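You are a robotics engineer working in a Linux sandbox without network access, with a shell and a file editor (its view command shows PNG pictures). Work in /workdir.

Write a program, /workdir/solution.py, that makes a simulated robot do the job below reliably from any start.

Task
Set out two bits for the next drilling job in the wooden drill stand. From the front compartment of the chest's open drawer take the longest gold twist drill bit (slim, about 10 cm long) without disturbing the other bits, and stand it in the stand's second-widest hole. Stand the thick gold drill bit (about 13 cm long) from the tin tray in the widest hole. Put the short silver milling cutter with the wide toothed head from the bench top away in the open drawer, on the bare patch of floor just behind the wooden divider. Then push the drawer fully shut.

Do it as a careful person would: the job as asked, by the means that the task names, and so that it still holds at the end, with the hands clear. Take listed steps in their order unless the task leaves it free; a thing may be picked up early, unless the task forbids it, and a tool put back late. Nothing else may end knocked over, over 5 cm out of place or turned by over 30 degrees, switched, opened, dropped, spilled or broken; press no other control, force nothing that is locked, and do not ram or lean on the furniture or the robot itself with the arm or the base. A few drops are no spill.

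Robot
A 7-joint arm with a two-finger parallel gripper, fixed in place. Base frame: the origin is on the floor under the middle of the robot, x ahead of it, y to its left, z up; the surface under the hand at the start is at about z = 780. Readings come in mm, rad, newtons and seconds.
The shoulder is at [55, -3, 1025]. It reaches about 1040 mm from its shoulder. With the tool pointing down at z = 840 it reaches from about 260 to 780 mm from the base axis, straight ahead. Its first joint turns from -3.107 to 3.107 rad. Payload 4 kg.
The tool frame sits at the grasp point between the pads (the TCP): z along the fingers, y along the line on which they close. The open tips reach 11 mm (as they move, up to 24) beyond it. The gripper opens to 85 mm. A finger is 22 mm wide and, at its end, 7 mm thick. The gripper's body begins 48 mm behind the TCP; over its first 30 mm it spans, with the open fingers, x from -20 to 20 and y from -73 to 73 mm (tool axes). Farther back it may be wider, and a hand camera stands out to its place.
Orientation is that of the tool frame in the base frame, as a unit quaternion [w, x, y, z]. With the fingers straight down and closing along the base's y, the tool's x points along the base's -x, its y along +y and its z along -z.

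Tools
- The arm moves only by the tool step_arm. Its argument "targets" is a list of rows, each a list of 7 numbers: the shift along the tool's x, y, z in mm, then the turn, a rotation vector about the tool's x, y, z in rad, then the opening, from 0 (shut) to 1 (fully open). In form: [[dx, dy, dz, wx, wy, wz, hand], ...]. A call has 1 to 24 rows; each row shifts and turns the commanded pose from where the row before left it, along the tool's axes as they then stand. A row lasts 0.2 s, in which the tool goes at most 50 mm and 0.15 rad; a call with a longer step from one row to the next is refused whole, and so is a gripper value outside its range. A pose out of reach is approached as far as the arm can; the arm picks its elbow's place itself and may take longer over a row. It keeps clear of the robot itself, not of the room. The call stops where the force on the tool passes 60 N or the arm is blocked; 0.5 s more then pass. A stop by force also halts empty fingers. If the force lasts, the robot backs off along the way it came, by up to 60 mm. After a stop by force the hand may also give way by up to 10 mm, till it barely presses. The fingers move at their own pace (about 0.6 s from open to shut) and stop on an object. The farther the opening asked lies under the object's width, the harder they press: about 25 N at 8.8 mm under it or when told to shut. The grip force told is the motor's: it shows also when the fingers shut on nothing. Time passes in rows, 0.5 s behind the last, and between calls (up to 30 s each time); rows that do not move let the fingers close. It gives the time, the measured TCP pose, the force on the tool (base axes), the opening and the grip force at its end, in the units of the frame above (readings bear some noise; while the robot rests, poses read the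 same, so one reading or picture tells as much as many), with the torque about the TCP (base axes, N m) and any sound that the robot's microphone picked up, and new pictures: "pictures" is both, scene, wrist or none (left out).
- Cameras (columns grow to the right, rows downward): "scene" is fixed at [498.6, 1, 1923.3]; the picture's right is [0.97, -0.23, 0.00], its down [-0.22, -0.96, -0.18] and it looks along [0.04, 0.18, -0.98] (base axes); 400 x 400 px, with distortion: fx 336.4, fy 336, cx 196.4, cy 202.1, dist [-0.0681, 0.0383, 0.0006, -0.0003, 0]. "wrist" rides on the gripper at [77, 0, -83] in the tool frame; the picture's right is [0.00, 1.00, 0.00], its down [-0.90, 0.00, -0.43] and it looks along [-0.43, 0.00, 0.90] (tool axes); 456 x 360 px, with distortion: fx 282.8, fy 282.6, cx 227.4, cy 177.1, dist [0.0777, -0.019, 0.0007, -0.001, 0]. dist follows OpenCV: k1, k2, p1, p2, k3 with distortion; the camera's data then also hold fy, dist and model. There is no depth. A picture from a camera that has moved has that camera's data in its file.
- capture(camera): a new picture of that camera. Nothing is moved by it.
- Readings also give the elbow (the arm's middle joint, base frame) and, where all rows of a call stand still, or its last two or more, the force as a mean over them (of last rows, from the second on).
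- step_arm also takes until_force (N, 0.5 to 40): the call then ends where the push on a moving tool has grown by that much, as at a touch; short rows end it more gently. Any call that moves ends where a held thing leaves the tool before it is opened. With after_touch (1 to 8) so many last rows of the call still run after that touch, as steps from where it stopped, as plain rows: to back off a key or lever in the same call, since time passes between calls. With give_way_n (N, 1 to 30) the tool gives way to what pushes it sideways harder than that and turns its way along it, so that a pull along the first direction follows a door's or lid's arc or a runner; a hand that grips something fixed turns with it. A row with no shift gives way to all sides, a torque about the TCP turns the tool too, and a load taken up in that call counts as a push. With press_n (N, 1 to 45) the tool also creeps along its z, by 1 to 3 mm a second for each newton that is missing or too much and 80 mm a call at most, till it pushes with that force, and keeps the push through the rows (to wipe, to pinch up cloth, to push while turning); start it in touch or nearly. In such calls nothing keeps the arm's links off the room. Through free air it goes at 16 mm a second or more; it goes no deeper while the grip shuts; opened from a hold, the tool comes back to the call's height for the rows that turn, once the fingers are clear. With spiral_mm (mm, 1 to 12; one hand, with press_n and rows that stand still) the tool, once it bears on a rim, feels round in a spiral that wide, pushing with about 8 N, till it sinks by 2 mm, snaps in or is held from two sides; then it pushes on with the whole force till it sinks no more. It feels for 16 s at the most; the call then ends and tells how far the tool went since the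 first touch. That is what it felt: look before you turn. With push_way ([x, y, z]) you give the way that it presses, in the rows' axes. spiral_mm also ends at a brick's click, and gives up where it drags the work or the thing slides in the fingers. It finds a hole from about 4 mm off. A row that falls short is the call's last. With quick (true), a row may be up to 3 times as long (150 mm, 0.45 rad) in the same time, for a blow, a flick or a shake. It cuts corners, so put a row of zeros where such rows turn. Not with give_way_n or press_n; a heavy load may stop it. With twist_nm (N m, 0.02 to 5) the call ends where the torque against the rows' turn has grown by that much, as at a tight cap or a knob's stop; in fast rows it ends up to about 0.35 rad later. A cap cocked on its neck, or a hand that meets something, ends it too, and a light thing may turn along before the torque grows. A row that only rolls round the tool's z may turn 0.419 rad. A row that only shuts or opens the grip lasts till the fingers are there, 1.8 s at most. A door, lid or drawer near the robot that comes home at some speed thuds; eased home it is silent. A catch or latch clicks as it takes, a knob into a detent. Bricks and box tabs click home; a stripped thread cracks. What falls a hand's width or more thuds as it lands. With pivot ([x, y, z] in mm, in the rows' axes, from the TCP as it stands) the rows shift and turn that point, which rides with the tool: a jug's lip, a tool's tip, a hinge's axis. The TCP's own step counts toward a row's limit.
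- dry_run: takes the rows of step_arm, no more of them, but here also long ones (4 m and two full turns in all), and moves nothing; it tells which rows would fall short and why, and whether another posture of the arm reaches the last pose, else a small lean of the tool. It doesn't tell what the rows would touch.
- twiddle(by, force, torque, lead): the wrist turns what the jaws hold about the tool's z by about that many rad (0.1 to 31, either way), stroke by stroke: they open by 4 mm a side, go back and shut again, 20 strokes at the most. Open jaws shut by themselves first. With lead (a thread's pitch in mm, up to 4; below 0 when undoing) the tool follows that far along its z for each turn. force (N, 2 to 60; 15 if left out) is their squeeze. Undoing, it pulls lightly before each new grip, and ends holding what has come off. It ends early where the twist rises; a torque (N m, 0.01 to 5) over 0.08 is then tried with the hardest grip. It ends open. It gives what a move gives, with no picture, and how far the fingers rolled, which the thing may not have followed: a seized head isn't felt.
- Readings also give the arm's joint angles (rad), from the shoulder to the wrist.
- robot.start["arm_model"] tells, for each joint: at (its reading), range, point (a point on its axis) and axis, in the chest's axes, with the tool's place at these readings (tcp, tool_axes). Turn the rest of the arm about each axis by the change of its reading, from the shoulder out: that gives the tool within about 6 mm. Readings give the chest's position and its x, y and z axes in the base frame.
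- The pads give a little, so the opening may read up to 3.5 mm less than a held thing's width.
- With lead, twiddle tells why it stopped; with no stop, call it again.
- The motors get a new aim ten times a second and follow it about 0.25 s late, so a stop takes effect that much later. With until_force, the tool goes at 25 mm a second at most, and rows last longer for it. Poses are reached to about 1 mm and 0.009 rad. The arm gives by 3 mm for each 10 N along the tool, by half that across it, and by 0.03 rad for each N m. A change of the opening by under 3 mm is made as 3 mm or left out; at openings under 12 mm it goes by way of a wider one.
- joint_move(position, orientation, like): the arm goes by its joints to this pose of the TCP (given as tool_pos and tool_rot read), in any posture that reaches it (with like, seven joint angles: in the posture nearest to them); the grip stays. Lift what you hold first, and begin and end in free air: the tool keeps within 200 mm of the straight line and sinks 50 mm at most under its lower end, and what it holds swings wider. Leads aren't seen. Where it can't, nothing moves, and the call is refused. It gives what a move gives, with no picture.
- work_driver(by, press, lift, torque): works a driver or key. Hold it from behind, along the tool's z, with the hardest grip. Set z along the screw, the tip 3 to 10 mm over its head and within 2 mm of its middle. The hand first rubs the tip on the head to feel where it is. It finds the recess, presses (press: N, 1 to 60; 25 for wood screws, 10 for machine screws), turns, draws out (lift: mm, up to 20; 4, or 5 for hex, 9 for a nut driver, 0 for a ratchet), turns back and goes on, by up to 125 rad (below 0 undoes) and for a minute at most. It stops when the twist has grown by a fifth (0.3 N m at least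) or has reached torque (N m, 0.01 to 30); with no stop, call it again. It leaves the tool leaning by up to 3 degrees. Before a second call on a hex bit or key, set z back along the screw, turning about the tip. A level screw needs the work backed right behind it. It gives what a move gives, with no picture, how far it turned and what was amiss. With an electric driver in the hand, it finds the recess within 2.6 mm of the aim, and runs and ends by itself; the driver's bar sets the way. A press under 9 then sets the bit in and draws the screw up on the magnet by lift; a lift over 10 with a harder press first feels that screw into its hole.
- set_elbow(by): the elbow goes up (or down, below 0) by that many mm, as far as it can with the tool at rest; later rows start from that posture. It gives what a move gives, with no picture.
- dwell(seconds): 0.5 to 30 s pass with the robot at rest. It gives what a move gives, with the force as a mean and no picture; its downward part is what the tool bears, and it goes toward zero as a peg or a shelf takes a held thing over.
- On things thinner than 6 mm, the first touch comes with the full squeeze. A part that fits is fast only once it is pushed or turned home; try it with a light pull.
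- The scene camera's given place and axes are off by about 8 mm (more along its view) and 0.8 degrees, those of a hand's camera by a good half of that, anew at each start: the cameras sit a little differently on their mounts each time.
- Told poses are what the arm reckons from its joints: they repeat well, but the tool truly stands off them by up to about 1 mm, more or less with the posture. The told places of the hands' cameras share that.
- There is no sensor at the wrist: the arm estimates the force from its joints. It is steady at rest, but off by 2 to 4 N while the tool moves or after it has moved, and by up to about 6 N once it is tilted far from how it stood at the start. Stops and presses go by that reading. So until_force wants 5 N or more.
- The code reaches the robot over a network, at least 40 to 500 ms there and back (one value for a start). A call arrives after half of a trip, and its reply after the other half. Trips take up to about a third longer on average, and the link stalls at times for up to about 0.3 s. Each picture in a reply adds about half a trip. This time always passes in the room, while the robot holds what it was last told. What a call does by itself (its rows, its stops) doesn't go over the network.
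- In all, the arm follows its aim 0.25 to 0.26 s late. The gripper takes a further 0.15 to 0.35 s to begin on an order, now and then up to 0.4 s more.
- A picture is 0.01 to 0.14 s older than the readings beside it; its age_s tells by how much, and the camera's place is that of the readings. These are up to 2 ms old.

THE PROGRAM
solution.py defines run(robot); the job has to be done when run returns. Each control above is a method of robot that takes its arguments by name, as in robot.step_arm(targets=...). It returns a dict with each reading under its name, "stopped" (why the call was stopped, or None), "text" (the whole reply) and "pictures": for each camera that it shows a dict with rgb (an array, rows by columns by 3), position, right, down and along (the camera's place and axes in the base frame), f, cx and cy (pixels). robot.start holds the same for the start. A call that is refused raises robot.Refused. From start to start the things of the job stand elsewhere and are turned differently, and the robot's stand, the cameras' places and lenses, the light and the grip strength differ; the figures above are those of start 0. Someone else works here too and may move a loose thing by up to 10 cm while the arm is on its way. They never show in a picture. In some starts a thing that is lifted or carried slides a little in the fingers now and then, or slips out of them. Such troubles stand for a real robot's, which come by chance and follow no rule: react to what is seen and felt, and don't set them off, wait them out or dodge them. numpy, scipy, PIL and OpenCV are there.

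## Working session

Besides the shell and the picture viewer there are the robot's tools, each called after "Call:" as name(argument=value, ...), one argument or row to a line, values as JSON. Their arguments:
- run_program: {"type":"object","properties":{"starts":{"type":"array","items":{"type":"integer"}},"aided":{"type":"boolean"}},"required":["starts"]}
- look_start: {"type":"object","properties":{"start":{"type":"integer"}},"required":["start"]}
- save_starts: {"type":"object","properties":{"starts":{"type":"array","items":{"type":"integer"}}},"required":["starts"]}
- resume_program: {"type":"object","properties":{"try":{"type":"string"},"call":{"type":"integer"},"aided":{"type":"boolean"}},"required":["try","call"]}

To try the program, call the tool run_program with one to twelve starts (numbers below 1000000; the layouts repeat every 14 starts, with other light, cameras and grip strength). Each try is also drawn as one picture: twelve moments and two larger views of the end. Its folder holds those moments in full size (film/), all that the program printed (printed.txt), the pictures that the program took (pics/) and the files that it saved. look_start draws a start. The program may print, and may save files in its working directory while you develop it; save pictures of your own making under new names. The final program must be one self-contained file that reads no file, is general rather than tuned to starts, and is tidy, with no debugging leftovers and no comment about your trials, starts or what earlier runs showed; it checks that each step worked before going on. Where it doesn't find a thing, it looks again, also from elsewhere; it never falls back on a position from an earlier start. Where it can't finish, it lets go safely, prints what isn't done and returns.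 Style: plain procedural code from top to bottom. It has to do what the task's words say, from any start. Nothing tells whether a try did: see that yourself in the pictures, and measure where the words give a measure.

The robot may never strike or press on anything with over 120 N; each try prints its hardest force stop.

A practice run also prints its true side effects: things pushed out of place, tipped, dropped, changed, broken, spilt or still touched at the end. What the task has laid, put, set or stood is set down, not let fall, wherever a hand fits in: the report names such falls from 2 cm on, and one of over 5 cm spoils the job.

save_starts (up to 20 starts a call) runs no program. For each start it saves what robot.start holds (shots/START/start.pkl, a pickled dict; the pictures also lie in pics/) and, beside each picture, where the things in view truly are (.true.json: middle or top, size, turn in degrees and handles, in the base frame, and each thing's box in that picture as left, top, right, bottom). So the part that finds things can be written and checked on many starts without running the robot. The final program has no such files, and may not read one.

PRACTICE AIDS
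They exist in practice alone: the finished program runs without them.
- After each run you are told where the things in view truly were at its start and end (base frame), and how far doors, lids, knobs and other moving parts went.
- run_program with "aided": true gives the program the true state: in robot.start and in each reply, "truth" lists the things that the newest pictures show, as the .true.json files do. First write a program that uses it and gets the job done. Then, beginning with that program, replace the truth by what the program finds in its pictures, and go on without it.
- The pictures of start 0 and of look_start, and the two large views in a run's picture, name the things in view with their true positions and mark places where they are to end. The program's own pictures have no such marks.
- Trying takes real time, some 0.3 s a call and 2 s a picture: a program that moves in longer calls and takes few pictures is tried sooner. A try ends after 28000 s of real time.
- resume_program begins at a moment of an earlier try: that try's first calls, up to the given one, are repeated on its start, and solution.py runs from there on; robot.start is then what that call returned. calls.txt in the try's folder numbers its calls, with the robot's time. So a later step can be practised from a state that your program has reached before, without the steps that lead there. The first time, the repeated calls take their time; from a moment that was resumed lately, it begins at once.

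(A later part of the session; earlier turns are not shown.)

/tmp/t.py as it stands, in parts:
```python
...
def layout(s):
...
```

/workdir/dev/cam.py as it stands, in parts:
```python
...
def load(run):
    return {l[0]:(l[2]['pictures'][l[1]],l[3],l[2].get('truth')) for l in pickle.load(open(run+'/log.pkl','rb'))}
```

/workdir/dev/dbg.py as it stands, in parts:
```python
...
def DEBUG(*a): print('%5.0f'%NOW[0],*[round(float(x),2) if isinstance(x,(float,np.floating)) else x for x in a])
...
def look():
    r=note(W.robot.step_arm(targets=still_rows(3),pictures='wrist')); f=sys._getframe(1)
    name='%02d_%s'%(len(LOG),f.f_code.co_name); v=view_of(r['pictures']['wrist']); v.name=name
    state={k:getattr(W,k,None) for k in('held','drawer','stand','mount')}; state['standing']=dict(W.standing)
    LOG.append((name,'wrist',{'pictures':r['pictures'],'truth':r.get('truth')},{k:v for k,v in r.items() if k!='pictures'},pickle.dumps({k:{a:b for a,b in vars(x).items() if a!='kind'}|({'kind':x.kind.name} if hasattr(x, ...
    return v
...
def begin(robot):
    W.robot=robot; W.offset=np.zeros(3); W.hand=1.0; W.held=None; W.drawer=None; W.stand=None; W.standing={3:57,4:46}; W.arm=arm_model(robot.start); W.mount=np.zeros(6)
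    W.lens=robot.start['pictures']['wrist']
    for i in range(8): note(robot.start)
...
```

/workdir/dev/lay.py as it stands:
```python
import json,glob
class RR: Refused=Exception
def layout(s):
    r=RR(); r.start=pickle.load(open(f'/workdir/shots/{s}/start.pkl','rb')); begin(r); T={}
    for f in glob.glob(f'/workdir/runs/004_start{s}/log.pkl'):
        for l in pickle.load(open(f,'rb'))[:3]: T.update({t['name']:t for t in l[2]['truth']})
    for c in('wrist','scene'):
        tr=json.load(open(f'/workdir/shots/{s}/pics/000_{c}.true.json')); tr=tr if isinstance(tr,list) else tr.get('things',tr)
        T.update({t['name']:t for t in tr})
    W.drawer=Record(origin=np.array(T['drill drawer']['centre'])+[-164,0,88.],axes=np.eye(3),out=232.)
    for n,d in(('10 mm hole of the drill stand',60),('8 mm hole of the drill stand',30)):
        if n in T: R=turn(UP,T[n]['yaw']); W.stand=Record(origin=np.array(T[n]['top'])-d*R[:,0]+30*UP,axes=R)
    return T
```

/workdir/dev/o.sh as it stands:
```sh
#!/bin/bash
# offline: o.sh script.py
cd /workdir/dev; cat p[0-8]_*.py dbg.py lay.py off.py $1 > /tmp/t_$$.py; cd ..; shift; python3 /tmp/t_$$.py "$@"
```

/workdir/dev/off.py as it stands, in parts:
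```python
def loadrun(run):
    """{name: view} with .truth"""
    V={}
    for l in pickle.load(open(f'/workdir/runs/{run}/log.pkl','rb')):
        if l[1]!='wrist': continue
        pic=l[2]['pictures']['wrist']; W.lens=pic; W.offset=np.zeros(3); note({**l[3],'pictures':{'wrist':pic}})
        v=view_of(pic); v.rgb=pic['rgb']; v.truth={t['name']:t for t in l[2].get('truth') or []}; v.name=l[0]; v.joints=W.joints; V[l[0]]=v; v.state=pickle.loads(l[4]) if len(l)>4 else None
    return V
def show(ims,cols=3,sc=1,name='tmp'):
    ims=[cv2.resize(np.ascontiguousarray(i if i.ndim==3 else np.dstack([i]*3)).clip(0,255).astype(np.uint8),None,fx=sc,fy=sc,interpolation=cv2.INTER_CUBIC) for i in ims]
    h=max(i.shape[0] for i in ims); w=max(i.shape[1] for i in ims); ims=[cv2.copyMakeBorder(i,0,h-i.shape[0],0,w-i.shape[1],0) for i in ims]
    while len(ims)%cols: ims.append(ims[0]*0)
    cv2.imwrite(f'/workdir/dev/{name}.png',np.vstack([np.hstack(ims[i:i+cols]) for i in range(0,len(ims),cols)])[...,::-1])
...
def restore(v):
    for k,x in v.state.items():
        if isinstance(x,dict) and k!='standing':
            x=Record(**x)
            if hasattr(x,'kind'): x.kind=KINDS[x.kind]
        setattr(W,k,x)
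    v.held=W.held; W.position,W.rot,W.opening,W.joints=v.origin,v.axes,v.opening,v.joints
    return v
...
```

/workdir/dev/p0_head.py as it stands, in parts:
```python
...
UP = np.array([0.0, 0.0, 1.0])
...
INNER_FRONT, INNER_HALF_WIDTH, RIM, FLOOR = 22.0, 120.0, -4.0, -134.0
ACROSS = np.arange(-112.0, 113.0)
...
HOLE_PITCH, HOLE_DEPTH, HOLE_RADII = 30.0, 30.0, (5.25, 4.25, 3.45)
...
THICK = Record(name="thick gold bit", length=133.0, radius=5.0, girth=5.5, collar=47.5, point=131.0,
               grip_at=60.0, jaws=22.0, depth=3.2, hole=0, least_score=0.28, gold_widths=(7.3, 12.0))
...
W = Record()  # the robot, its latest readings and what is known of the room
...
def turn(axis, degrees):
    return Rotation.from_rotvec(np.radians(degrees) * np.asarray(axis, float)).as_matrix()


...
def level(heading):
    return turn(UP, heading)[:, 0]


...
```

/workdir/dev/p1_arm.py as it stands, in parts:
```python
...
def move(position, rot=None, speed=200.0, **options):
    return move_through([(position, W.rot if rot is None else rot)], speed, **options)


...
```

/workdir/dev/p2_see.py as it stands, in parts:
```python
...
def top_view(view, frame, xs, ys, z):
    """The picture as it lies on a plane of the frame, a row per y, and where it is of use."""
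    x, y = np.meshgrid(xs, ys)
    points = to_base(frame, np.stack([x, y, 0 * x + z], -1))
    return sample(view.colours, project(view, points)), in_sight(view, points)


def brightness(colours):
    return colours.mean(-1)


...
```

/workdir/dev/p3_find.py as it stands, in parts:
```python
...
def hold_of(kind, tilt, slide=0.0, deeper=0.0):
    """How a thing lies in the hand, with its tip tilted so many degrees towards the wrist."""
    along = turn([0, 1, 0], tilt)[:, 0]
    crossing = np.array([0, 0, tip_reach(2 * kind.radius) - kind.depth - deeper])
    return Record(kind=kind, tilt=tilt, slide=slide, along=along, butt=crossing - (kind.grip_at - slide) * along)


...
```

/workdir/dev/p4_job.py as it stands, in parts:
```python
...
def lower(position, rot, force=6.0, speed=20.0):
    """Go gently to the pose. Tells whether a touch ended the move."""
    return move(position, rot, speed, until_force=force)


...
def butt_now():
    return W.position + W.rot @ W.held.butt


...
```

Call:
run_program(
  starts=[1,2,3,4,6,10],
  aided=true,
)

```text
start 1: the program ran to its end; ended at 275 s after 134 calls; force stops 0; side effects: none; picture: runs/024_start1/film.png
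truly, at the start (base frame, mm): 6.8 mm twist drill bit middle [556.0, 311.0, 1015.0], turned -42.0 degrees; 8 mm hole of the drill stand top [380.0, 525.0, 790.0], turned 53.0 degrees; used 10 mm twist drill bit middle [584.0, -62.0, 789.0], turned -84.0 degrees; 10 mm hole of the drill stand top [398.0, 549.0, 790.0], turned 53.0 degrees; T-slot mill middle [371.0, 196.0, 788.0], turned 75.0 degrees; drill drawer back compartment top [672.0, 222.0, 1005.0], turned -90.0 degrees; drill drawer middle [639.0, 250.0, 1051.0], slid to 232.0 (shut 0.0, open 285.0); steel dowel pin middle [543.0, 134.0, 1008.0], turned -3.0 degrees; centre finder middle [547.0, 141.0, 1007.0], turned -7.0 degrees; spotting drill middle [548.0, 176.0, 1009.0], turned 4.0 degrees; thread tap middle [556.0, 146.0, 1010.0], turned -4.0 degrees; end mill middle [562.0, 165.0, 1007.0], turned 8.0 degrees; stub drill bit middle [560.0, 212.0, 1013.0], turned 7.0 degrees; spotting drill middle [567.0, 187.0, 1009.0], turned -1.0 degrees; 3.5 mm twist drill bit middle [545.0, 241.0, 1007.0], turned 27.0 degrees; 3 mm twist drill bit middle [544.0, 245.0, 1009.0], turned 11.0 degrees
truly, at the end (base frame, mm): 8 mm hole of the drill stand top [379.0, 530.0, 790.0], turned 53.0 degrees; used 10 mm twist drill bit middle [398.0, 554.0, 856.0], turned 57.0 degrees; 10 mm hole of the drill stand top [398.0, 554.0, 790.0], turned 53.0 degrees; drill drawer middle [871.0, 250.0, 1051.0], slid to 0.0 (shut 0.0, open 285.0); hand tool drawer middle [871.0, 250.0, 1198.0], slid to 0.0 (shut 0.0, open 285.0); ear defenders middle [900.0, 250.0, 1346.0], turned -75.0 degrees; odds and ends drawer middle [869.0, 250.0, 874.0], slid to 0.0 (shut 0.0, open 285.0); centre punch middle [600.0, 120.0, 785.0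], turned -22.0 degrees; left eye shield middle [754.0, -123.0, 995.0], turned to -0.0 degrees (shut 0.0, open 95.0); 4 mm twist drill bit middle [537.0, -40.0, 786.0], turned -87.0 degrees
truly, parts that move: drill drawer slides from 0 (shut) to 285 (open) mm: 232 at the start, -0 to 232 on the way, 0 at the end; caliper slider slides from 0 (shut) to 140 (open) mm: 0 at the start, 0 to 0 on the way, 0 at the end; left eye shield turns from 0 (shut) to 95 (open) degrees: -0 at the start, -0 to -0 on the way, -0 at the end; left tool rest slides from 0 (shut) to 14 (open) mm: 0 at the start, 0 to 0 on the way, 0 at the end; left tool rest knob turns from 0 (shut) to 90 (open) degrees: 0 at the start, 0 to 0 on the way, 0 at the end; parts scale tare button slides from 0 (shut) to 2 (open) mm: -0 at the start, -0 to -0 on the way, -0 at the end; hand tool drawer slides from 0 (shut) to 285 (open) mm: 0 at the start, 0 to 0 on the way, 0 at the end; odds and ends drawer slides from 0 (shut) to 285 (open) mm: 0 at the start, 0 to 0 on the way, 0 at the end
Done.

start 2: the program ran to its end; ended at 250 s after 122 calls; force stops 0; side effects: none; picture: runs/024_start2/film.png
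truly, at the start (base frame, mm): 6.8 mm twist drill bit middle [556.0, 261.0, 1015.0], turned -42.0 degrees; 8 mm hole of the drill stand top [355.0, 482.0, 790.0], turned 128.0 degrees; used 10 mm twist drill bit middle [584.0, -112.0, 789.0], turned -84.0 degrees; 10 mm hole of the drill stand top [336.0, 505.0, 790.0], turned 128.0 degrees; T-slot mill middle [412.0, 131.0, 788.0], turned 137.0 degrees; drill drawer back compartment top [672.0, 172.0, 1005.0], turned -90.0 degrees; drill drawer middle [639.0, 200.0, 1051.0], slid to 232.0 (shut 0.0, open 285.0); countersink middle [598.0, 87.0, 1008.0], turned -1.0 degrees; thread tap middle [593.0, 105.0, 1007.0], turned 9.0 degrees; spotting drill middle [567.0, 137.0, 1009.0], turned -1.0 degrees; centre drill middle [599.0, 100.0, 1007.0], turned 5.0 degrees; thread tap middle [592.0, 115.0, 1007.0], turned 9.0 degrees; countersink middle [598.0, 111.0, 1007.0], turned 9.0 degrees; stub drill bit middle [560.0, 162.0, 1013.0], turned 7.0 degrees; wooden cap middle [618.0, 112.0, 1017.0], turned 34.0 degrees; countersink middle [600.0, 125.0, 1007.0], turned 7.0 degrees
truly, at the end (base frame, mm): 6.8 mm twist drill bit middle [357.0, 486.0, 837.0], turned -50.0 degrees; 8 mm hole of the drill stand top [356.0, 488.0, 790.0], turned 126.0 degrees; used 10 mm twist drill bit middle [339.0, 512.0, 856.0], turned 125.0 degrees; 10 mm hole of the drill stand top [339.0, 512.0, 790.0], turned 126.0 degrees; drill drawer middle [871.0, 200.0, 1051.0], slid to 0.0 (shut 0.0, open 285.0); hand tool drawer middle [871.0, 200.0, 1198.0], slid to 0.0 (shut 0.0, open 285.0); ear defenders middle [900.0, 200.0, 1346.0], turned -75.0 degrees; odds and ends drawer middle [869.0, 200.0, 874.0], slid to 0.0 (shut 0.0,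 open 285.0); centre punch middle [600.0, 70.0, 785.0], turned -22.0 degrees; left eye shield middle [754.0, -173.0, 995.0], turned to -0.0 degrees (shut 0.0, open 95.0)
truly, parts that move: drill drawer slides from 0 (shut) to 285 (open) mm: 232 at the start, -0 to 232 on the way, 0 at the end; caliper slider slides from 0 (shut) to 140 (open) mm: 0 at the start, 0 to 0 on the way, 0 at the end; parts scale tare button slides from 0 (shut) to 2 (open) mm: -0 at the start, -0 to -0 on the way, -0 at the end; left eye shield turns from 0 (shut) to 95 (open) degrees: -0 at the start, -0 to -0 on the way, -0 at the end; left tool rest slides from 0 (shut) to 14 (open) mm: 0 at the start, 0 to 0 on the way, 0 at the end; hand tool drawer slides from 0 (shut) to 285 (open) mm: 0 at the start, 0 to 0 on the way, 0 at the end; odds and ends drawer slides from 0 (shut) to 285 (open) mm: 0 at the start, 0 to 0 on the way, 0 at the end
Done.

start 3: the program ran to its end; ended at 261 s after 127 calls; force stops 0; side effects: none; picture: runs/024_start3/film.png
truly, at the start (base frame, mm): 6.8 mm twist drill bit middle [556.0, 311.0, 1015.0], turned -42.0 degrees; 8 mm hole of the drill stand top [380.0, 470.0, 790.0], turned -90.0 degrees; used 10 mm twist drill bit middle [584.0, -62.0, 789.0], turned -84.0 degrees; 10 mm hole of the drill stand top [380.0, 440.0, 790.0], turned -90.0 degrees; T-slot mill middle [395.0, 179.0, 788.0], turned 60.0 degrees; drill drawer back compartment top [672.0, 222.0, 1005.0], turned -90.0 degrees; drill drawer middle [639.0, 250.0, 1051.0], slid to 232.0 (shut 0.0, open 285.0); 9 mm twist drill bit middle [573.0, 339.0, 1015.0], turned -22.0 degrees; 3.5 mm twist drill bit middle [566.0, 315.0, 1007.0], turned 10.0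 degrees; 5.5 mm twist drill bit middle [568.0, 334.0, 1008.0], turned 9.0 degrees; 3.5 mm twist drill bit middle [566.0, 361.0, 1007.0], turned 1.0 degrees; 5 mm twist drill bit middle [567.0, 357.0, 1007.0], turned 1.0 degrees; 3.5 mm twist drill bit middle [566.0, 300.0, 1007.0], turned 11.0 degrees; 5.5 mm twist drill bit middle [570.0, 328.0, 1008.0], turned 9.0 degrees; 5.5 mm twist drill bit middle [569.0, 350.0, 1008.0], turned 4.0 degrees; 4.5 mm twist drill bit middle [568.0, 366.0, 1007.0], turned 1.0 degrees
truly, at the end (base frame, mm): 8 mm hole of the drill stand top [379.0, 466.0, 790.0], turned -90.0 degrees; used 10 mm twist drill bit middle [379.0, 436.0, 856.0], turned -95.0 degrees; 10 mm hole of the drill stand top [379.0, 436.0, 790.0], turned -90.0 degrees; drill drawer middle [871.0, 250.0, 1051.0], slid to 0.0 (shut 0.0, open 285.0); hand tool drawer middle [871.0, 250.0, 1198.0], slid to 0.0 (shut 0.0, open 285.0); ear defenders middle [900.0, 250.0, 1346.0], turned -75.0 degrees; odds and ends drawer middle [869.0, 250.0, 874.0], slid to 0.0 (shut 0.0, open 285.0); centre punch middle [600.0, 120.0, 785.0], turned -22.0 degrees; left eye shield middle [754.0, -123.0, 995.0], turned to -0.0 degrees (shut 0.0, open 95.0)
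truly, parts that move: drill drawer slides from 0 (shut) to 285 (open) mm: 232 at the start, -0 to 232 on the way, 0 at the end; left eye shield turns from 0 (shut) to 95 (open) degrees: -0 at the start, -0 to -0 on the way, -0 at the end; left tool rest slides from 0 (shut) to 14 (open) mm: 0 at the start, 0 to 0 on the way, 0 at the end; left tool rest knob turns from 0 (shut) to 90 (open) degrees: 0 at the start, 0 to 0 on the way, 0 at the end; hand tool drawer slides from 0 (shut) to 285 (open) mm: 0 at the start, 0 to 0 on the way, 0 at the end; odds and ends drawer slides from 0 (shut) to 285 (open) mm: 0 at the start, 0 to 0 on the way, 0 at the end
Done.

start 4: the program ran to its end; ended at 246 s after 124 calls; force stops 0; side effects: none; picture: runs/024_start4/film.png
truly, at the start (base frame, mm): 8 mm hole of the drill stand top [351.0, 463.0, 790.0], turned 173.0 degrees; used 10 mm twist drill bit middle [584.0, -112.0, 789.0], turned -84.0 degrees; 10 mm hole of the drill stand top [321.0, 467.0, 790.0], turned 173.0 degrees; T-slot mill middle [417.0, 162.0, 788.0], turned -113.0 degrees; drill drawer back compartment top [672.0, 172.0, 1005.0], turned -90.0 degrees; drill drawer middle [639.0, 200.0, 1051.0], slid to 232.0 (shut 0.0, open 285.0); stub drill bit middle [560.0, 162.0, 1013.0], turned 7.0 degrees; spotting drill middle [567.0, 137.0, 1009.0], turned -1.0 degrees; corner rounding mill middle [568.0, 209.0, 1012.0], turned 11.0 degrees; centre drill middle [586.0, 146.0, 1008.0], turned 2.0 degrees; thread tap middle [592.0, 115.0, 1007.0], turned 9.0 degrees; end mill middle [580.0, 225.0, 1010.0], turned 10.0 degrees; countersink middle [600.0, 125.0, 1007.0], turned 7.0 degrees; wooden cap middle [618.0, 112.0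, 1017.0], turned 34.0 degrees; wooden tube middle [618.0, 178.0, 1016.0], turned 34.0 degrees; rusty lathe tool bit middle [697.0, 104.0, 1009.0], turned -3.0 degrees
truly, at the end (base frame, mm): 6.8 mm twist drill bit middle [355.0, 470.0, 837.0], turned 36.0 degrees; 8 mm hole of the drill stand top [353.0, 468.0, 790.0], turned 171.0 degrees; used 10 mm twist drill bit middle [324.0, 473.0, 856.0], turned 167.0 degrees; 10 mm hole of the drill stand top [324.0, 473.0, 790.0], turned 171.0 degrees; drill drawer middle [871.0, 200.0, 1051.0], slid to 0.0 (shut 0.0, open 285.0); hand tool drawer middle [871.0, 200.0, 1198.0], slid to 0.0 (shut 0.0, open 285.0); ear defenders middle [900.0, 200.0, 1346.0], turned -75.0 degrees; odds and ends drawer middle [869.0, 200.0, 874.0], slid to 0.0 (shut 0.0, open 285.0); centre punch middle [600.0, 70.0, 785.0], turned -22.0 degrees; left eye shield middle [754.0, -173.0, 995.0], turned to -0.0 degrees (shut 0.0, open 95.0); digital caliper middle [620.0, 495.0, 784.0], turned -90.0 degrees
truly, parts that move: drill drawer slides from 0 (shut) to 285 (open) mm: 232 at the start, -0 to 232 on the way, 0 at the end; caliper slider slides from 0 (shut) to 140 (open) mm: 0 at the start, 0 to 0 on the way, 0 at the end; parts scale tare button slides from 0 (shut) to 2 (open) mm: -0 at the start, -0 to -0 on the way, -0 at the end; left eye shield turns from 0 (shut) to 95 (open) degrees: -0 at the start, -0 to -0 on the way, -0 at the end; left tool rest slides from 0 (shut) to 14 (open) mm: 0 at the start, 0 to 0 on the way, 0 at the end; grinder switch turns from -7 (shut) to 7 (open) degrees: -7 at the start, -7 to -7 on the way, -7 at the end; hand tool drawer slides from 0 (shut) to 285 (open) mm: 0 at the start, 0 to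 0 on the way, 0 at the end; odds and ends drawer slides from 0 (shut) to 285 (open) mm: 0 at the start, 0 to 0 on the way, 0 at the end
Done.

start 6: the program ran to its end; ended at 31 s after 13 calls; force stops 0; side effects: none; picture: runs/024_start6/film.png
truly, at the start (base frame, mm): 6.8 mm twist drill bit middle [556.0, 211.0, 1015.0], turned -42.0 degrees; 8 mm hole of the drill stand top [360.0, 418.0, 790.0], turned 169.0 degrees; used 10 mm twist drill bit middle [584.0, -162.0, 789.0], turned -84.0 degrees; 10 mm hole of the drill stand top [330.0, 423.0, 790.0], turned 169.0 degrees; T-slot mill middle [409.0, 100.0, 788.0], turned 100.0 degrees; drill drawer middle [639.0, 150.0, 1051.0], slid to 232.0 (shut 0.0, open 285.0); 9 mm twist drill bit middle [573.0, 239.0, 1015.0], turned -22.0 degrees; 5.5 mm twist drill bit middle [568.0, 234.0, 1008.0], turned 9.0 degrees; 3.5 mm twist drill bit middle [566.0, 215.0, 1007.0], turned 10.0 degrees; 4.5 mm twist drill bit middle [568.0, 266.0, 1007.0], turned 1.0 degrees; 5.5 mm twist drill bit middle [569.0, 250.0, 1008.0], turned 4.0 degrees; 5.5 mm twist drill bit middle [570.0, 228.0, 1008.0], turned 9.0 degrees; 3.5 mm twist drill bit middle [566.0, 200.0, 1007.0], turned 11.0 degrees; centre drill middle [597.0, 210.0, 1010.0], turned 11.0 degrees; 5 mm twist drill bit middle [419.0, 406.0, 833.0], turned 117.0 degrees
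truly, at the end (base frame, mm): 6.8 mm twist drill bit middle [556.0, 211.0, 1015.0], turned -42.0 degrees; 8 mm hole of the drill stand top [360.0, 418.0, 790.0], turned 169.0 degrees; used 10 mm twist drill bit middle [584.0, -162.0, 789.0], turned -84.0 degrees; 10 mm hole of the drill stand top [330.0, 423.0, 790.0], turned 169.0 degrees; T-slot mill middle [409.0, 100.0, 788.0], turned 100.0 degrees; drill drawer back compartment top [672.0, 122.0, 1005.0], turned -90.0 degrees; drill drawer middle [639.0, 150.0, 1051.0], slid to 232.0 (shut 0.0, open 285.0); stub drill bit middle [560.0, 112.0, 1013.0], turned 7.0 degrees; spotting drill middle [548.0, 76.0, 1009.0], turned 4.0 degrees; 4 mm twist drill bit middle [557.0, 136.0, 1010.0], turned 22.0 degrees; 3 mm twist drill bit middle [544.0, 145.0, 1009.0], turned 11.0 degrees; spotting drill middle [567.0, 87.0, 1009.0], turned -1.0 degrees; 3.5 mm twist drill bit middle [545.0, 141.0, 1007.0], turned 27.0 degrees; reamer middle [566.0, 128.0, 1008.0], turned 15.0 degrees; end mill middle [562.0, 65.0, 1007.0], turned 8.0 degrees; thread tap middle [556.0, 46.0, 1010.0], turned -4.0 degrees
truly, parts that move: drill drawer slides from 0 (shut) to 285 (open) mm: 232 at the start, 232 to 232 on the way, 232 at the end
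Stopped because there is no bare patch behind the divider. Not done: stand the slim bit, stand the thick bit, put the cutter away, shut the drawer.

start 10: the program ran to its end; ended at 307 s after 144 calls; force stops 0; side effects: none; picture: runs/024_start10/film.png
truly, at the start (base frame, mm): 6.8 mm twist drill bit middle [556.0, 161.0, 1015.0], turned -42.0 degrees; 8 mm hole of the drill stand top [380.0, 320.0, 790.0], turned -90.0 degrees; used 10 mm twist drill bit middle [584.0, -212.0, 789.0], turned -84.0 degrees; 10 mm hole of the drill stand top [380.0, 290.0, 790.0], turned -90.0 degrees; T-slot mill middle [348.0, 51.0, 788.0], turned -97.0 degrees; drill drawer middle [639.0, 100.0, 1051.0], slid to 232.0 (shut 0.0, open 285.0); corner rounding mill middle [568.0, 109.0, 1012.0], turned 11.0 degrees; end mill middle [580.0, 125.0, 1010.0], turned 10.0 degrees; 5.5 mm twist drill bit middle [570.0, 178.0, 1008.0], turned 9.0 degrees; 9 mm twist drill bit middle [573.0, 189.0, 1015.0], turned -22.0 degrees; 5.5 mm twist drill bit middle [569.0, 200.0, 1008.0], turned 4.0 degrees; centre drill middle [597.0, 160.0, 1010.0], turned 11.0 degrees; 4.5 mm twist drill bit middle [568.0, 216.0, 1007.0], turned 1.0 degrees; wooden tube middle [618.0, 78.0, 1016.0], turned 34.0 degrees; roughing end mill middle [688.0, 129.0, 1010.0], turned 1.0 degrees; roughing end mill middle [692.0, 150.0, 1010.0], turned 1.0 degrees
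truly, at the end (base frame, mm): 8 mm hole of the drill stand top [377.0, 316.0, 790.0], turned -91.0 degrees; used 10 mm twist drill bit middle [376.0, 286.0, 856.0], turned -90.0 degrees; 10 mm hole of the drill stand top [376.0, 286.0, 790.0], turned -91.0 degrees; drill drawer middle [871.0, 100.0, 1051.0], slid to 0.0 (shut 0.0, open 285.0); hand tool drawer middle [871.0, 100.0, 1198.0], slid to 0.0 (shut 0.0, open 285.0); ear defenders middle [900.0, 100.0, 1346.0], turned -75.0 degrees; odds and ends drawer middle [869.0, 100.0, 874.0], slid to 0.0 (shut 0.0, open 285.0); centre punch middle [600.0, -30.0, 785.0], turned -22.0 degrees; left eye shield middle [754.0, -273.0, 995.0], turned to -0.0 degrees (shut 0.0, open 95.0)
truly, parts that move: drill drawer slides from 0 (shut) to 285 (open) mm: 232 at the start, -0 to 232 on the way, 0 at the end; caliper slider slides from 0 (shut) to 140 (open) mm: 0 at the start, 0 to 0 on the way, 0 at the end; 3-7 mm drill case lid turns from 0 (shut) to 150 (open) degrees: -0 at the start, -0 to -0 on the way, -0 at the end; 3-8 mm drill case lid turns from 0 (shut) to 150 (open) degrees: -0 at the start, -0 to -0 on the way, -0 at the end; left eye shield turns from 0 (shut) to 95 (open) degrees: -0 at the start, -0 to -0 on the way, -0 at the end; left tool rest slides from 0 (shut) to 14 (open) mm: 0 at the start, 0 to 0 on the way, 0 at the end; left tool rest knob turns from 0 (shut) to 90 (open) degrees: 0 at the start, 0 to 0 on the way, 0 at the end; grinder switch turns from -7 (shut) to 7 (open) degrees: -7 at the start, -7 to -7 on the way, -7 at the end
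Done.
```

```bash
cd /workdir; cat > dev/sum.py <<'E'
import sys,re,glob,pickle
keys=sys.argv[2].split(',') if len(sys.argv)>2 else None
for d in sorted(glob.glob(f'/workdir/runs/{sys.argv[1]}*'),key=lambda d:(d.split('_start')[0],int(d.split('start')[1]))):
    L=open(d+'/debug.txt').read().replace('np.float64','').replace('array','').split('\n')
    out=[]
    for l in L:
        b=re.sub(r'\s+',' ',l[6:] if l.startswith(' ') else l).strip().replace('[ ','[')
        if not b: continue
        if keys is None or any(b.startswith(k) for k in keys) or not l.startswith(' '): out.append(b[:int(sys.argv[3]) if len(sys.argv)>3 else 90])
    print(d.split('/')[-1],' | '.join(out))
E
python3 dev/sum.py 024 true,grip,touched,patch,covered,laid,last,SOUND,STOP 100; echo; python3 dev/sum.py 024 depth,entered,stands,pushed 46
```

```text
024_start1 patch 155.0 -34.0 47.0 | last look 0.82 [0. -0.6 -0. ] 0.0 | true [556.0, 311.0, 1015.0] -42.0 in found frame [1.02 0.61 0.24] -0.53 | grip [0.1 -0.1 0.52] 6.8 | last look 0.77 [-3.6 -1.2 -0.01] 0.0 | true [584.0, -62.0, 789.0] -84.0 in found frame [-0.53 -0.46 0.89] -0.43 | touched [0.4 -0.13 0.5 ] | grip [0.4 -0.13 1. ] 9.9 | last look 0.18 [-2.46 1.72 0. ] 2.0 | true [371.0, 196.0, 788.0] 75.0 in found frame [3.66 -0.15 0. ] 0.0 | touched [0.04 -0.04 -3.55] | grip [0.14 0.06 -2.55] 11.8 | laid [-0.25 0.5 0.25] | covered 70 | SOUND heard: thud | Done.
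024_start2 patch 161.0 -35.0 47.0 | last look 0.74 [-3.59 -0.6 0.28] 0.0 | true [556.0, 261.0, 1015.0] -42.0 in found frame [3.53 1.37 1.37] 0.16 | grip [0.2 0.16 0.97] 6.8 | last look 0.69 [-5.4 -0.6 0.07] -0.0 | true [584.0, -112.0, 789.0] -84.0 in found frame [-0.87 1.41 0.32] 0.04 | touched [0.16 -0.43 -0.41] | grip [0.46 -0.53 0.69] 10.1 | last look 0.29 [-3.64 1.07 0. ] 2.0 | true [412.0, 131.0, 788.0] 137.0 in found frame [0.3 -0.89 0. ] -1.0 | touched [0.3 -0.02 -1.4 ] | grip [0.3 0.08 -0.5 ] 11.9 | laid [0.28 0.05 1.43] | covered 65 | SOUND heard: thud | Done.
024_start3 patch 159.0 -35.0 48.0 | last look 0.75 [-1.8 0. 0.05] 0.0 | true [556.0, 311.0, 1015.0] -42.0 in found frame [3.88 -0.81 -0.01] -0.21 | grip [-0.1 -0.61 0.19] 6.8 | last look 0.72 [-4.8 0. 0.02] -0.0 | true [584.0, -62.0, 789.0] -84.0 in found frame [3.35 0.13 0.53] -0.12 | touched [0.17 0.51 0.13] | grip [0.27 0.31 0.63] 9.9 | last look 0.24 [4.2 0.6 0. ] 0.0 | true [395.0, 179.0, 788.0] 60.0 in found frame [-5.88 -2.34 0. ] 3.0 | touched [1.13 -0.07 -2.71] | grip [0.43 -0.37 -1.61] 11.9 | laid [-0.53 -0.39 0.88] | covered 76 | SOUND heard: thud | Done.
024_start4 patch 161.0 -34.0 48.0 | last look 0.8 [-2.42 -0.52 0.12] -2.0 | true [556.0, 261.0, 1015.0] -42.0 in found frame [2.04 -0.37 0.26] 0.43 | grip [-0.39 0.25 0.25] 6.9 | last look 0.8 [-5.4 -0. 0.09] -0.0 | true [584.0, -112.0, 789.0] -84.0 in found frame [0.82 -0.06 0.08] 0.1 | touched [0.15 -0.19 -0.02] | grip [0.55 -0.19 0.98] 9.9 | last look 0.24 [3. -0.6 0. ] -0.0 | true [417.0, 162.0, 788.0] -113.0 in found frame [0.18 -0.8 0. ] -2.0 | touched [0.37 0.31 0.04] | grip [0.17 0.21 1.24] 11.9 | laid [-0.28 -0.11 1.81] | covered 77 | SOUND heard: thud | Done.
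024_start6 patch 139.0 -112.0 0.0 | Stopped because there is no bare patch behind the divider. Not done: stand the slim bit, stand the t
024_start10 patch 156.0 -35.0 48.0 | last look 0.72 [-1.8 -0. 0.02] -0.0 | true [556.0, 161.0, 1015.0] -42.0 in found frame [1.31 1.22 -0.19] -0.16 | grip [-0.36 0.05 0.17] 6.7 | last look 0.72 [-4.2 0. 0.01] 0.0 | true [584.0, -212.0, 789.0] -84.0 in found frame [-0.19 1.02 0.37] 0.06 | touched [0.15 -0.39 -0.39] | grip [0.35 0.01 0.01] 9.9 | last look 0.17 [3.58 0.73 0. ] 2.0 | true [348.0, 51.0, 788.0] -97.0 in found frame [-3.51 2.25 0. ] 2.0 | touched [-1.04 1.04 -2.96] | grip [-0.84 0.84 -1.56] 12.2 | laid [-0.07 -0.09 0.29] | covered 77 | SOUND heard: thud | Done.

024_start1 entered [-0.72 -1.51 -2.45] [1.23 2.33 -6.78]  | depth 0.0 30.19 [-1.3 1.3 3.2] | stands 20 1.0 | entered [-0.82 -1.88 -0. ] [0.08 1.64 -6.16] N | depth 0.0 15.31 [-0.5 1.6 -0.8] | depth 2.5 15.24 [-1.8 2.8 0.4] | depth -2.5 16.3 [0.2 4. -2.2] | depth 5.0 14.72 [-3.7 2.1 2.1] | depth -5.0 14.63 [-1.6 1.9 -0.4] | depth 0.0 30.35 [-2.9 2.7 6. ] | stands 20 1.0 | pushed 218.0 False 215.18 [-8.2 1.2 1.7] [1.11 | pushed 253.0 True 232.45 [-5.9 1.8 2.2] [1.13  | Done.
024_start2 entered [-0.42 -1.9 -1.12] [0.85 3.76 -6.03] N | depth 0.0 30.13 [-1.1 -0.8 0.2] | stands 20 1.0 | entered [0.74 -2.46 0.42] [0.01 1.72 -4.61] No | depth 0.0 30.21 [-2.7 -1.8 4.5] | stands 20 1.0 | pushed 220.5 False 214.93 [-14.8 -1.8 2. ] [0. | pushed 255.5 True 231.1 [-7.6 -2.6 1.1] [1.01  | Done.
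024_start3 entered [0.56 1.5 -1.73] [-1.62 -3.1 -6.61] No | depth 0.0 30.27 [2.4 -0.1 0.4] | stands 20 1.0 | entered [-0.89 2.05 0.06] [0.26 -2.27 -6.96] N | depth 0.0 30.0 [4.5 0.3 1.4] | stands 20 1.0 | pushed 218.5 False 214.96 [-6.5 -2. 1.3] [0.92 | pushed 253.5 True 232.42 [-1.7 -2.4 0.4] [0.93 | Done.
024_start4 entered [-0.45 -1.52 -2.32] [1.44 3.06 -6.49]  | depth 0.0 30.07 [0.6 1.7 3.1] | stands 20 1.0 | entered [-0.49 -2.19 0.01] [-0.01 2.36 -6.61]  | depth 0.0 16.27 [1.7 3.6 1.6] | depth 2.5 30.04 [3.3 1.5 5.1] | stands 20 1.0 | pushed 221.0 False 214.27 [-14.8 0. 4.1] [0.95 | pushed 256.0 True 231.15 [-5.8 0.4 3.3] [0.99  | Done.
024_start6 Stopped because there is no bare patch behind 
024_start10 entered [0.33 1.12 -2.28] [-1.88 -3.82 -7.09]  | depth 0.0 29.97 [3. -3.4 2.4] | stands 20 1.0 | entered [0.51 1.85 0.14] [-0.77 -1.43 -6.82] N | depth 0.0 11.52 [2.5 -4.3 -0.6] | depth 2.5 11.83 [2.8 -3. -1.7] | depth -2.5 10.86 [2.8 -2.7 0.1] | depth 5.0 9.94 [1.1 -2.5 1.7] | depth -5.0 9.94 [3.7 -4.1 0.4] | depth 0.0 9.46 [1.5 -3.8 -0.6] | stands 20 1.0 | pushed 219.5 False 214.53 [-11.1 -3.9 0.7] [1. | pushed 254.5 True 232.29 [-4.4 -4.3 0.6] [1.17 | Done.
```

```bash
cd /workdir/dev; cat > t8.py <<'E'
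layout(0); ims=[]
for run in ('024_start1','024_start2','024_start3','024_start4','024_start6','024_start10'):
    V=loadrun(run); v=restore(V['04_drawer_view'])
    if '05_come_over' in V: restore(V['05_come_over'])
    else: W.drawer.out=233
    v.held=None
    c,u=top_view(v,W.drawer,np.arange(90,240,1.),ACROSS[::-1],FLOOR+3)
    g=brightness(c); t=np.abs(gaussian_filter(g,1)-gaussian_filter(g,4))
    ims.append(np.vstack([(np.exp(c)-12)*(0.6+0.4*u[...,None]),np.dstack([t*2500]*3)]))
show(ims,6,1.5)
E
./o.sh t8.py
```

```text
(no output)
```

View /workdir/dev/tmp.png

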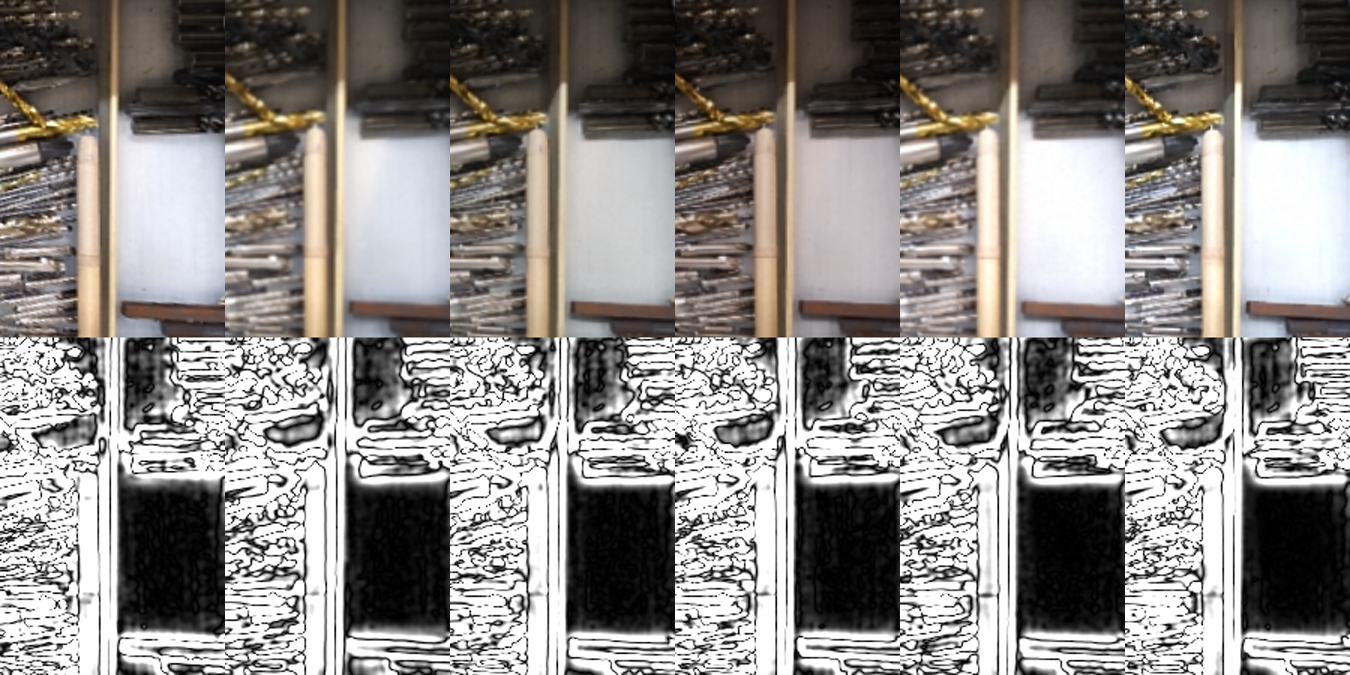

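```bash
cd /workdir; python3 - <<'E'
import pickle,glob,numpy as np
from scipy.spatial.transform import Rotation as R
for d in ['runs/021_start0','runs/022_start0','runs/023_start0']+sorted(glob.glob('runs/024*')):
    L=pickle.load(open(d+'/log.pkl','rb')); H=[l for l in L if l[0].endswith('hover')]
    if not H: continue
    l=H[-1]; t=[x for x in l[2]['truth'] if x['name'].startswith('used 10')][0]
    st=pickle.loads(l[4]); h=st['held']; w,x,y,z=l[3]['tool_rot']; rot=R.from_quat([x,y,z,w]).as_matrix()
    up=rot@h['along']; c=np.array(l[3]['tool_pos'])+rot@(h['butt']+66.5*h['along'])
    s=[x for x in l[2]['truth'] if x['name']=='drill stand']
    dep=[x.split()[3] for x in open(d+'/debug.txt') if ' depth ' in x][1:]
    print(d,{k:v for k,v in t.items() if k in('tilt','yaw','size','foot_top_z')},'centre err',(np.array(t['centre'])-c).round(1),'model up',np.degrees(up[:2]).round(1),'tilt',round(h['tilt'],1),'head',round(np.degrees(np.arctan2(rot[1,2],rot[0,2]))),'stand',s and s[0]['yaw'],dep)
print(t)
E
python3 dev/sum.py 024_start1 hold,butt,SOUND,pushed 100; grep -B1 -A1 SOUND runs/024_start3/debug.txt
```

```text
runs/021_start0 {'size': [133.0, 10.0, 10.0], 'yaw': -4.0, 'tilt': 89, 'foot_top_z': [840.0, 973.0]} centre err [ 1.5  1.2 -0.1] model up [-0.1 -0.2] tilt 11.8 head 10 stand -77.0 ['11.39', '10.85', '30.14']
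runs/022_start0 {'size': [133.0, 10.0, 10.0], 'yaw': -125.0, 'tilt': 90, 'foot_top_z': [839.0, 972.0]} centre err [-0.3  0.1 -0.3] model up [0.2 0.1] tilt 9.3 head 10 stand -78.0 ['30.03']
runs/023_start0 {'size': [133.0, 10.0, 10.0], 'yaw': 110.0, 'tilt': 90, 'foot_top_z': [841.0, 974.0]} centre err [-0.3  1.1 -0. ] model up [0.2 0.2] tilt 9.6 head 10 stand -77.0 ['30.27']
runs/024_start1 {'size': [133.0, 10.0, 10.0], 'yaw': 152.0, 'tilt': 91, 'foot_top_z': [839.0, 972.0]} centre err [-0.5  0.1 -0. ] model up [0.3 0. ] tilt 8.7 head -20 stand 53.0 ['15.31', '15.24', '16.3', '14.72', '14.63', '30.35']
runs/024_start10 {'size': [133.0, 10.0, 10.0], 'yaw': 172.0, 'tilt': 91, 'foot_top_z': [839.0, 973.0]} centre err [-0.6  0.1 -0.3] model up [ 0.1 -0.1] tilt 8.6 head -10 stand -90.0 ['11.52', '11.83', '10.86', '9.94', '9.94', '9.46']
runs/024_start2 {'size': [133.0, 10.0, 10.0], 'yaw': -141.0, 'tilt': 90, 'foot_top_z': [839.0, 972.0]} centre err [-0.1 -0.1  0.3] model up [-0.1 -0.1] tilt 9.4 head 5 stand 126.0 ['30.21']
runs/024_start3 {'size': [133.0, 10.0, 10.0], 'yaw': -161.0, 'tilt': 92, 'foot_top_z': [840.0, 973.0]} centre err [ 0.  -0.   0.1] model up [-0.1 -0.2] tilt 6.1 head 15 stand -90.0 ['30.0']
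runs/024_start4 {'size': [133.0, 10.0, 10.0], 'yaw': 168.0, 'tilt': 92, 'foot_top_z': [840.0, 973.0]} centre err [-2.1 -0.1  0. ] model up [0.1 0.2] tilt 6.5 head -10 stand 172.0 ['16.27', '30.04']
{'name': 'used 10 mm twist drill bit', 'centre': [328.0, 470.0, 907.0], 'size': [133.0, 10.0, 10.0], 'yaw': 168.0, 'tilt': 92, 'foot_top_z': [840.0, 973.0]}
024_start1 hold [279.5 160.5] [13.26 1.52 -0.24] [0.16 -0.1 0.33 -0.16] | butt -1.25 4.54 | hold [280.5 160.5 302.34] [13.65 1.71 0.12] [-0.51 0.1 0.08 0.19 0.08 0. ] | hold [280.5 160.29 302.34] [13.6 1.72 0.07] [-0.54 0.13 0.09 0.17 0.05 -0.01] | hold [260.5 70.5] [10.31 0.88 -0.48] [0.23 -0.12 0.23 -0.32] | butt 2.75 3.44 | hold [261.5 63.5 318.72] [7.58 0.82 -1.29] [-0.79 1.94 0.11 -1.01 -0.86 -0.87] | hold [261.5 70.26 318.72] [8.74 0.43 -0.29] [0.43 -0.07 -0.06 -0.7 -0.2 -0.03] | pushed 218.0 False 215.18 [-8.2 1.2 1.7] [1.11 0.37 0.63 1.74 1.09 0.36 -1.51] | SOUND heard: thud | pushed 253.0 True 232.45 [-5.9 1.8 2.2] [1.13 0.42 0.71 1.73 1.15 0.29 -1.61] | Done.
024_start10 hold [281.5 145.5] [11.55 0.64 -0.32] [0.18 -0.12 0.4 -0.22] | butt -1.0 4.58 | hold [281.5 145.5 306.61] [12.57 1.64 0.74] [-0.12 -0.33 0.01 0.48 0.5 0.15] | hold [281.5 145.27 306.61] [12.51 1.66 0.69] [-0.16 -0.29 0.02 0.46 0.46 0.14] | hold [260.5 40.5] [10.1 0.18 0.05] [-0.02 0.01 -0.02 0.04] | butt 2.75 4.09 | hold [260.5 5.5 322.35] [5.96 2.05 -1.56] [-3.19 12.26 0.17 -1.22 -1.04 -6.77] | hold [260.5 40.52 322.35] [8.57 -0.1 -0.16] [0.32 -0.06 -0.05 -0.68 -0.11 -0.01] | pushed 219.5 False 214.53 [-11.1 -3.9 0.7] [1.1 0.26 1.01 1.96 1.29 -0.01 -1.54] | SOUND heard: thud | pushed 254.5 True 232.29 [-4.4 -4.3 0.6] [1.17 0.38 1.19 1.94 1.23 -0.17 -1.55] | Done.
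  254 pushed 218.5 False 214.96 [-6.5 -2.   1.3] [ 0.92  0.34  0.37  1.74  1.26  0.43 -1.64]
  258 SOUND heard: thud
  258 pushed 253.5 True 232.42 [-1.7 -2.4  0.4] [ 0.93  0.38  0.41  1.73  1.34  0.41 -1.74]
```

```bash
cd /workdir; grep -nE "standing|hole|over|entered|depth" runs/024_start10/debug.txt | tail -12 | cut -c1-100; awk '$2>180 && $2<222' runs/024_start10/calls.txt | tr '\n' ';' | sed 's/ s step_arm//g'
cat > dev/x2.py <<'E'

def state_from(run,name):
    for l in pickle.load(open(f'/workdir/runs/{run}/log.pkl','rb')):
        if l[0].endswith(name): st=pickle.loads(l[4])
    return st
E
python3 - <<'E'
import pickle
L=pickle.load(open('runs/024_start10/log.pkl','rb')); H=[l for l in L if l[0].endswith('hover')]
print(pickle.loads(H[-1][4]))
E
```

```text
52:  178 standing -10 -15.0 5 [ 1.58  0.68  0.    2.21 -1.79 -1.45  0.25]
53:  197 hole [0.46 0.46] 5.39 1.0
57:  206 hole [ 0.12 -0.12] 5.33 1.0
58:  207 over 0 [ 0.44 -0.16  3.8 ]
59:  211 entered [0.51 1.85 0.14] [-0.77 -1.43 -6.82] None
60:  213 depth 0.0 11.52 [ 2.5 -4.3 -0.6]
61:  215 depth 2.5 11.83 [ 2.8 -3.  -1.7]
62:  217 depth -2.5 10.86 [ 2.8 -2.7  0.1]
63:  219 depth 5.0 9.94 [ 1.1 -2.5  1.7]
64:  221 depth -5.0 9.94 [ 3.7 -4.1  0.4]
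65:  223 depth 0.0 9.46 [ 1.5 -3.8 -0.6]
76:  284 covered 77
82 187.6;83 192.4;84 194.1 s set_elbow;85 195.7;86 196.9;87 197.8;88 199.0;89 199.8;90 202.5;91 203.5;92 204.3;93 205.5;94 207.2;95 208.4;96 211.4;97 212.8;98 213.6;99 214.8;100 215.6;101 216.8;102 217.8;103 219.0;104 220.0;105 221.2;106 221.9;{'held': {'tilt': np.float64(8.571001884236091), 'slide': np.float64(-0.09861066722846881), 'along': array([ 0.98883194,  0.        , -0.1490349 ]), 'butt': array([-59.42742554,   0.        ,  30.41605982]), 'kind': 'thick gold bit'}, 'drawer': {'origin': array([ 471.18925804,   99.59135216, 1139.        ]), 'axes': array([[ 9.99999741e-01,  7.19765644e-04,  0.00000000e+00],
       [-7.19765644e-04,  9.99999741e-01,  0.00000000e+00],
       [ 0.00000000e+00,  0.00000000e+00,  1.00000000e+00]]), 'out': np.float64(234.5)}, 'stand': {'origin': array([376.63992596, 346.43413477, 820.        ]), 'axes': array([[-0.0044971 ,  0.99998989,  0.        ],
       [-0.99998989, -0.0044971 ,  0.        ],
       [ 0.        ,  0.        ,  1.        ]])}, 'mount': array([-7.05494957,  5.13975869,  8.27308046,  0.08951099,  0.1556366 ,
        0.32001831]), 'standing': {3: 57.0, 4: 46.0, 1: 65.0}}
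```

```bash
cd /workdir/dev; cat > x2.py <<'E'

def _run(robot):
    begin(robot); W.hand=0.0; W.mount=np.array([-7.05,5.14,8.27,0.09,0.156,0.32]); look()
    W.held=hold_of(THICK,8.571); W.held.butt=np.array([-59.427,0,30.416]); heading=-10; top=820
    def tell(name):
        look(); t=TR['used 10 mm twist drill bit']; s=TR.get('10 mm hole of the drill stand'); st=TR.get('drill stand')
        up=W.rot@W.held.along
        DEBUG(name,round(top-butt_now()[2],1),np.degrees(up[:2]),W.force,t['centre'],t['yaw'],t['tilt'],t['foot_top_z'],s and s['top'],st and (st['tilt'],st['foot_top_z']))
    tell('entered')
    was=np.eye(3)
    for pitch,roll in ((1.5,0),(1.5,2),(1.5,-2),(1.5,0)):
        pivot=butt_now()+(top-butt_now()[2])/2*UP
        now=turn(level(heading+90),pitch)@turn(level(heading),roll); swing=now@was.T; was=now
        move(pivot+swing@(W.position-pivot),swing@W.rot); tell('rocked')
        lower(W.position-(butt_now()[2]-top+HOLE_DEPTH+4)*UP,W.rot,7,15); tell((pitch,roll))
        if top-butt_now()[2]>27: break
E
./build.sh p0_head.py p1_arm.py p2_see.py p3_find.py p4_job.py dbg.py x2.py
```

```text
1486 ../solution.py
```

Call:
resume_program(
  try="024_start10",
  call=96,
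  aided=true,
)

```text
start 10: the program ran to its end; ended at 211 s after 0 calls; force stops 0; side effects: dull drill is still touched; picture: runs/025_start10/film.png
truly, at the start (base frame, mm): 6.8 mm twist drill bit middle [556.0, 161.0, 1015.0], turned -42.0 degrees; 8 mm hole of the drill stand top [380.0, 320.0, 790.0], turned -90.0 degrees; used 10 mm twist drill bit middle [584.0, -212.0, 789.0], turned -84.0 degrees; 10 mm hole of the drill stand top [380.0, 290.0, 790.0], turned -90.0 degrees; T-slot mill middle [348.0, 51.0, 788.0], turned -97.0 degrees; drill drawer middle [639.0, 100.0, 1051.0], slid to 232.0 (shut 0.0, open 285.0); corner rounding mill middle [568.0, 109.0, 1012.0], turned 11.0 degrees; end mill middle [580.0, 125.0, 1010.0], turned 10.0 degrees; 5.5 mm twist drill bit middle [570.0, 178.0, 1008.0], turned 9.0 degrees; 9 mm twist drill bit middle [573.0, 189.0, 1015.0], turned -22.0 degrees; 5.5 mm twist drill bit middle [569.0, 200.0, 1008.0], turned 4.0 degrees; centre drill middle [597.0, 160.0, 1010.0], turned 11.0 degrees; 4.5 mm twist drill bit middle [568.0, 216.0, 1007.0], turned 1.0 degrees; wooden tube middle [618.0, 78.0, 1016.0], turned 34.0 degrees; roughing end mill middle [688.0, 129.0, 1010.0], turned 1.0 degrees; roughing end mill middle [692.0, 150.0, 1010.0], turned 1.0 degrees
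truly, at the end (base frame, mm): 6.8 mm twist drill bit middle [378.0, 315.0, 837.0], turned -138.0 degrees; 8 mm hole of the drill stand top [379.0, 316.0, 790.0], turned -90.0 degrees; used 10 mm twist drill bit middle [378.0, 285.0, 880.0], turned -153.0 degrees; 10 mm hole of the drill stand top [379.0, 286.0, 790.0], turned -90.0 degrees; T-slot mill middle [348.0, 51.0, 788.0], turned -97.0 degrees; drill drawer middle [639.0, 100.0, 1051.0], slid to 232.0 (shut 0.0, open 285.0); drill stand middle [379.0, 346.0, 800.0], turned -90.0 degrees; 5 mm twist drill bit middle [379.0, 376.0, 833.0], turned -148.0 degrees; 4.5 mm twist drill bit middle [568.0, 216.0, 1007.0], turned 1.0 degrees; 5.5 mm twist drill bit middle [569.0, 200.0, 1008.0], turned 4.0 degrees; 5.5 mm twist drill bit middle [568.0, 184.0, 1008.0], turned 9.0 degrees; 5.5 mm twist drill bit middle [570.0, 178.0, 1008.0], turned 9.0 degrees; 9 mm twist drill bit middle [573.0, 189.0, 1015.0], turned -22.0 degrees; 3.5 mm twist drill bit middle [566.0, 165.0, 1007.0], turned 10.0 degrees; 4 mm twist drill bit middle [585.0, 176.0, 1007.0], turned 9.0 degrees; centre drill middle [597.0, 158.0, 1008.0], turned 14.0 degrees
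truly, parts that move: drill drawer slides from 0 (shut) to 285 (open) mm: 232 at the start, 232 to 232 on the way, 232 at the end; caliper slider slides from 0 (shut) to 140 (open) mm: 0 at the start, 0 to 0 on the way, 0 at the end; 3-7 mm drill case lid turns from 0 (shut) to 150 (open) degrees: -0 at the start, -0 to -0 on the way, -0 at the end; left eye shield turns from 0 (shut) to 95 (open) degrees: -0 at the start, -0 to -0 on the way, -0 at the end; left tool rest slides from 0 (shut) to 14 (open) mm: 0 at the start, 0 to 0 on the way, 0 at the end; left tool rest knob turns from 0 (shut) to 90 (open) degrees: 0 at the start, 0 to 0 on the way, 0 at the end
Traceback (most recent call last):
KeyError: 'wrist'
```

```bash
cd /workdir/dev; sed -i "s/^    W.lens=robot.start\['pictures'\]\['wrist'\]/    W.lens=(robot.start.get('pictures') or {}).get('wrist') or robot.capture(camera='wrist')['pictures']['wrist']/" dbg.py; grep -n "W.lens=" dbg.py; ./build.sh p0_head.py p1_arm.py p2_see.py p3_find.py p4_job.py dbg.py x2.py
```

```text
30:    W.lens=(robot.start.get('pictures') or {}).get('wrist') or robot.capture(camera='wrist')['pictures']['wrist']
1486 ../solution.py
```

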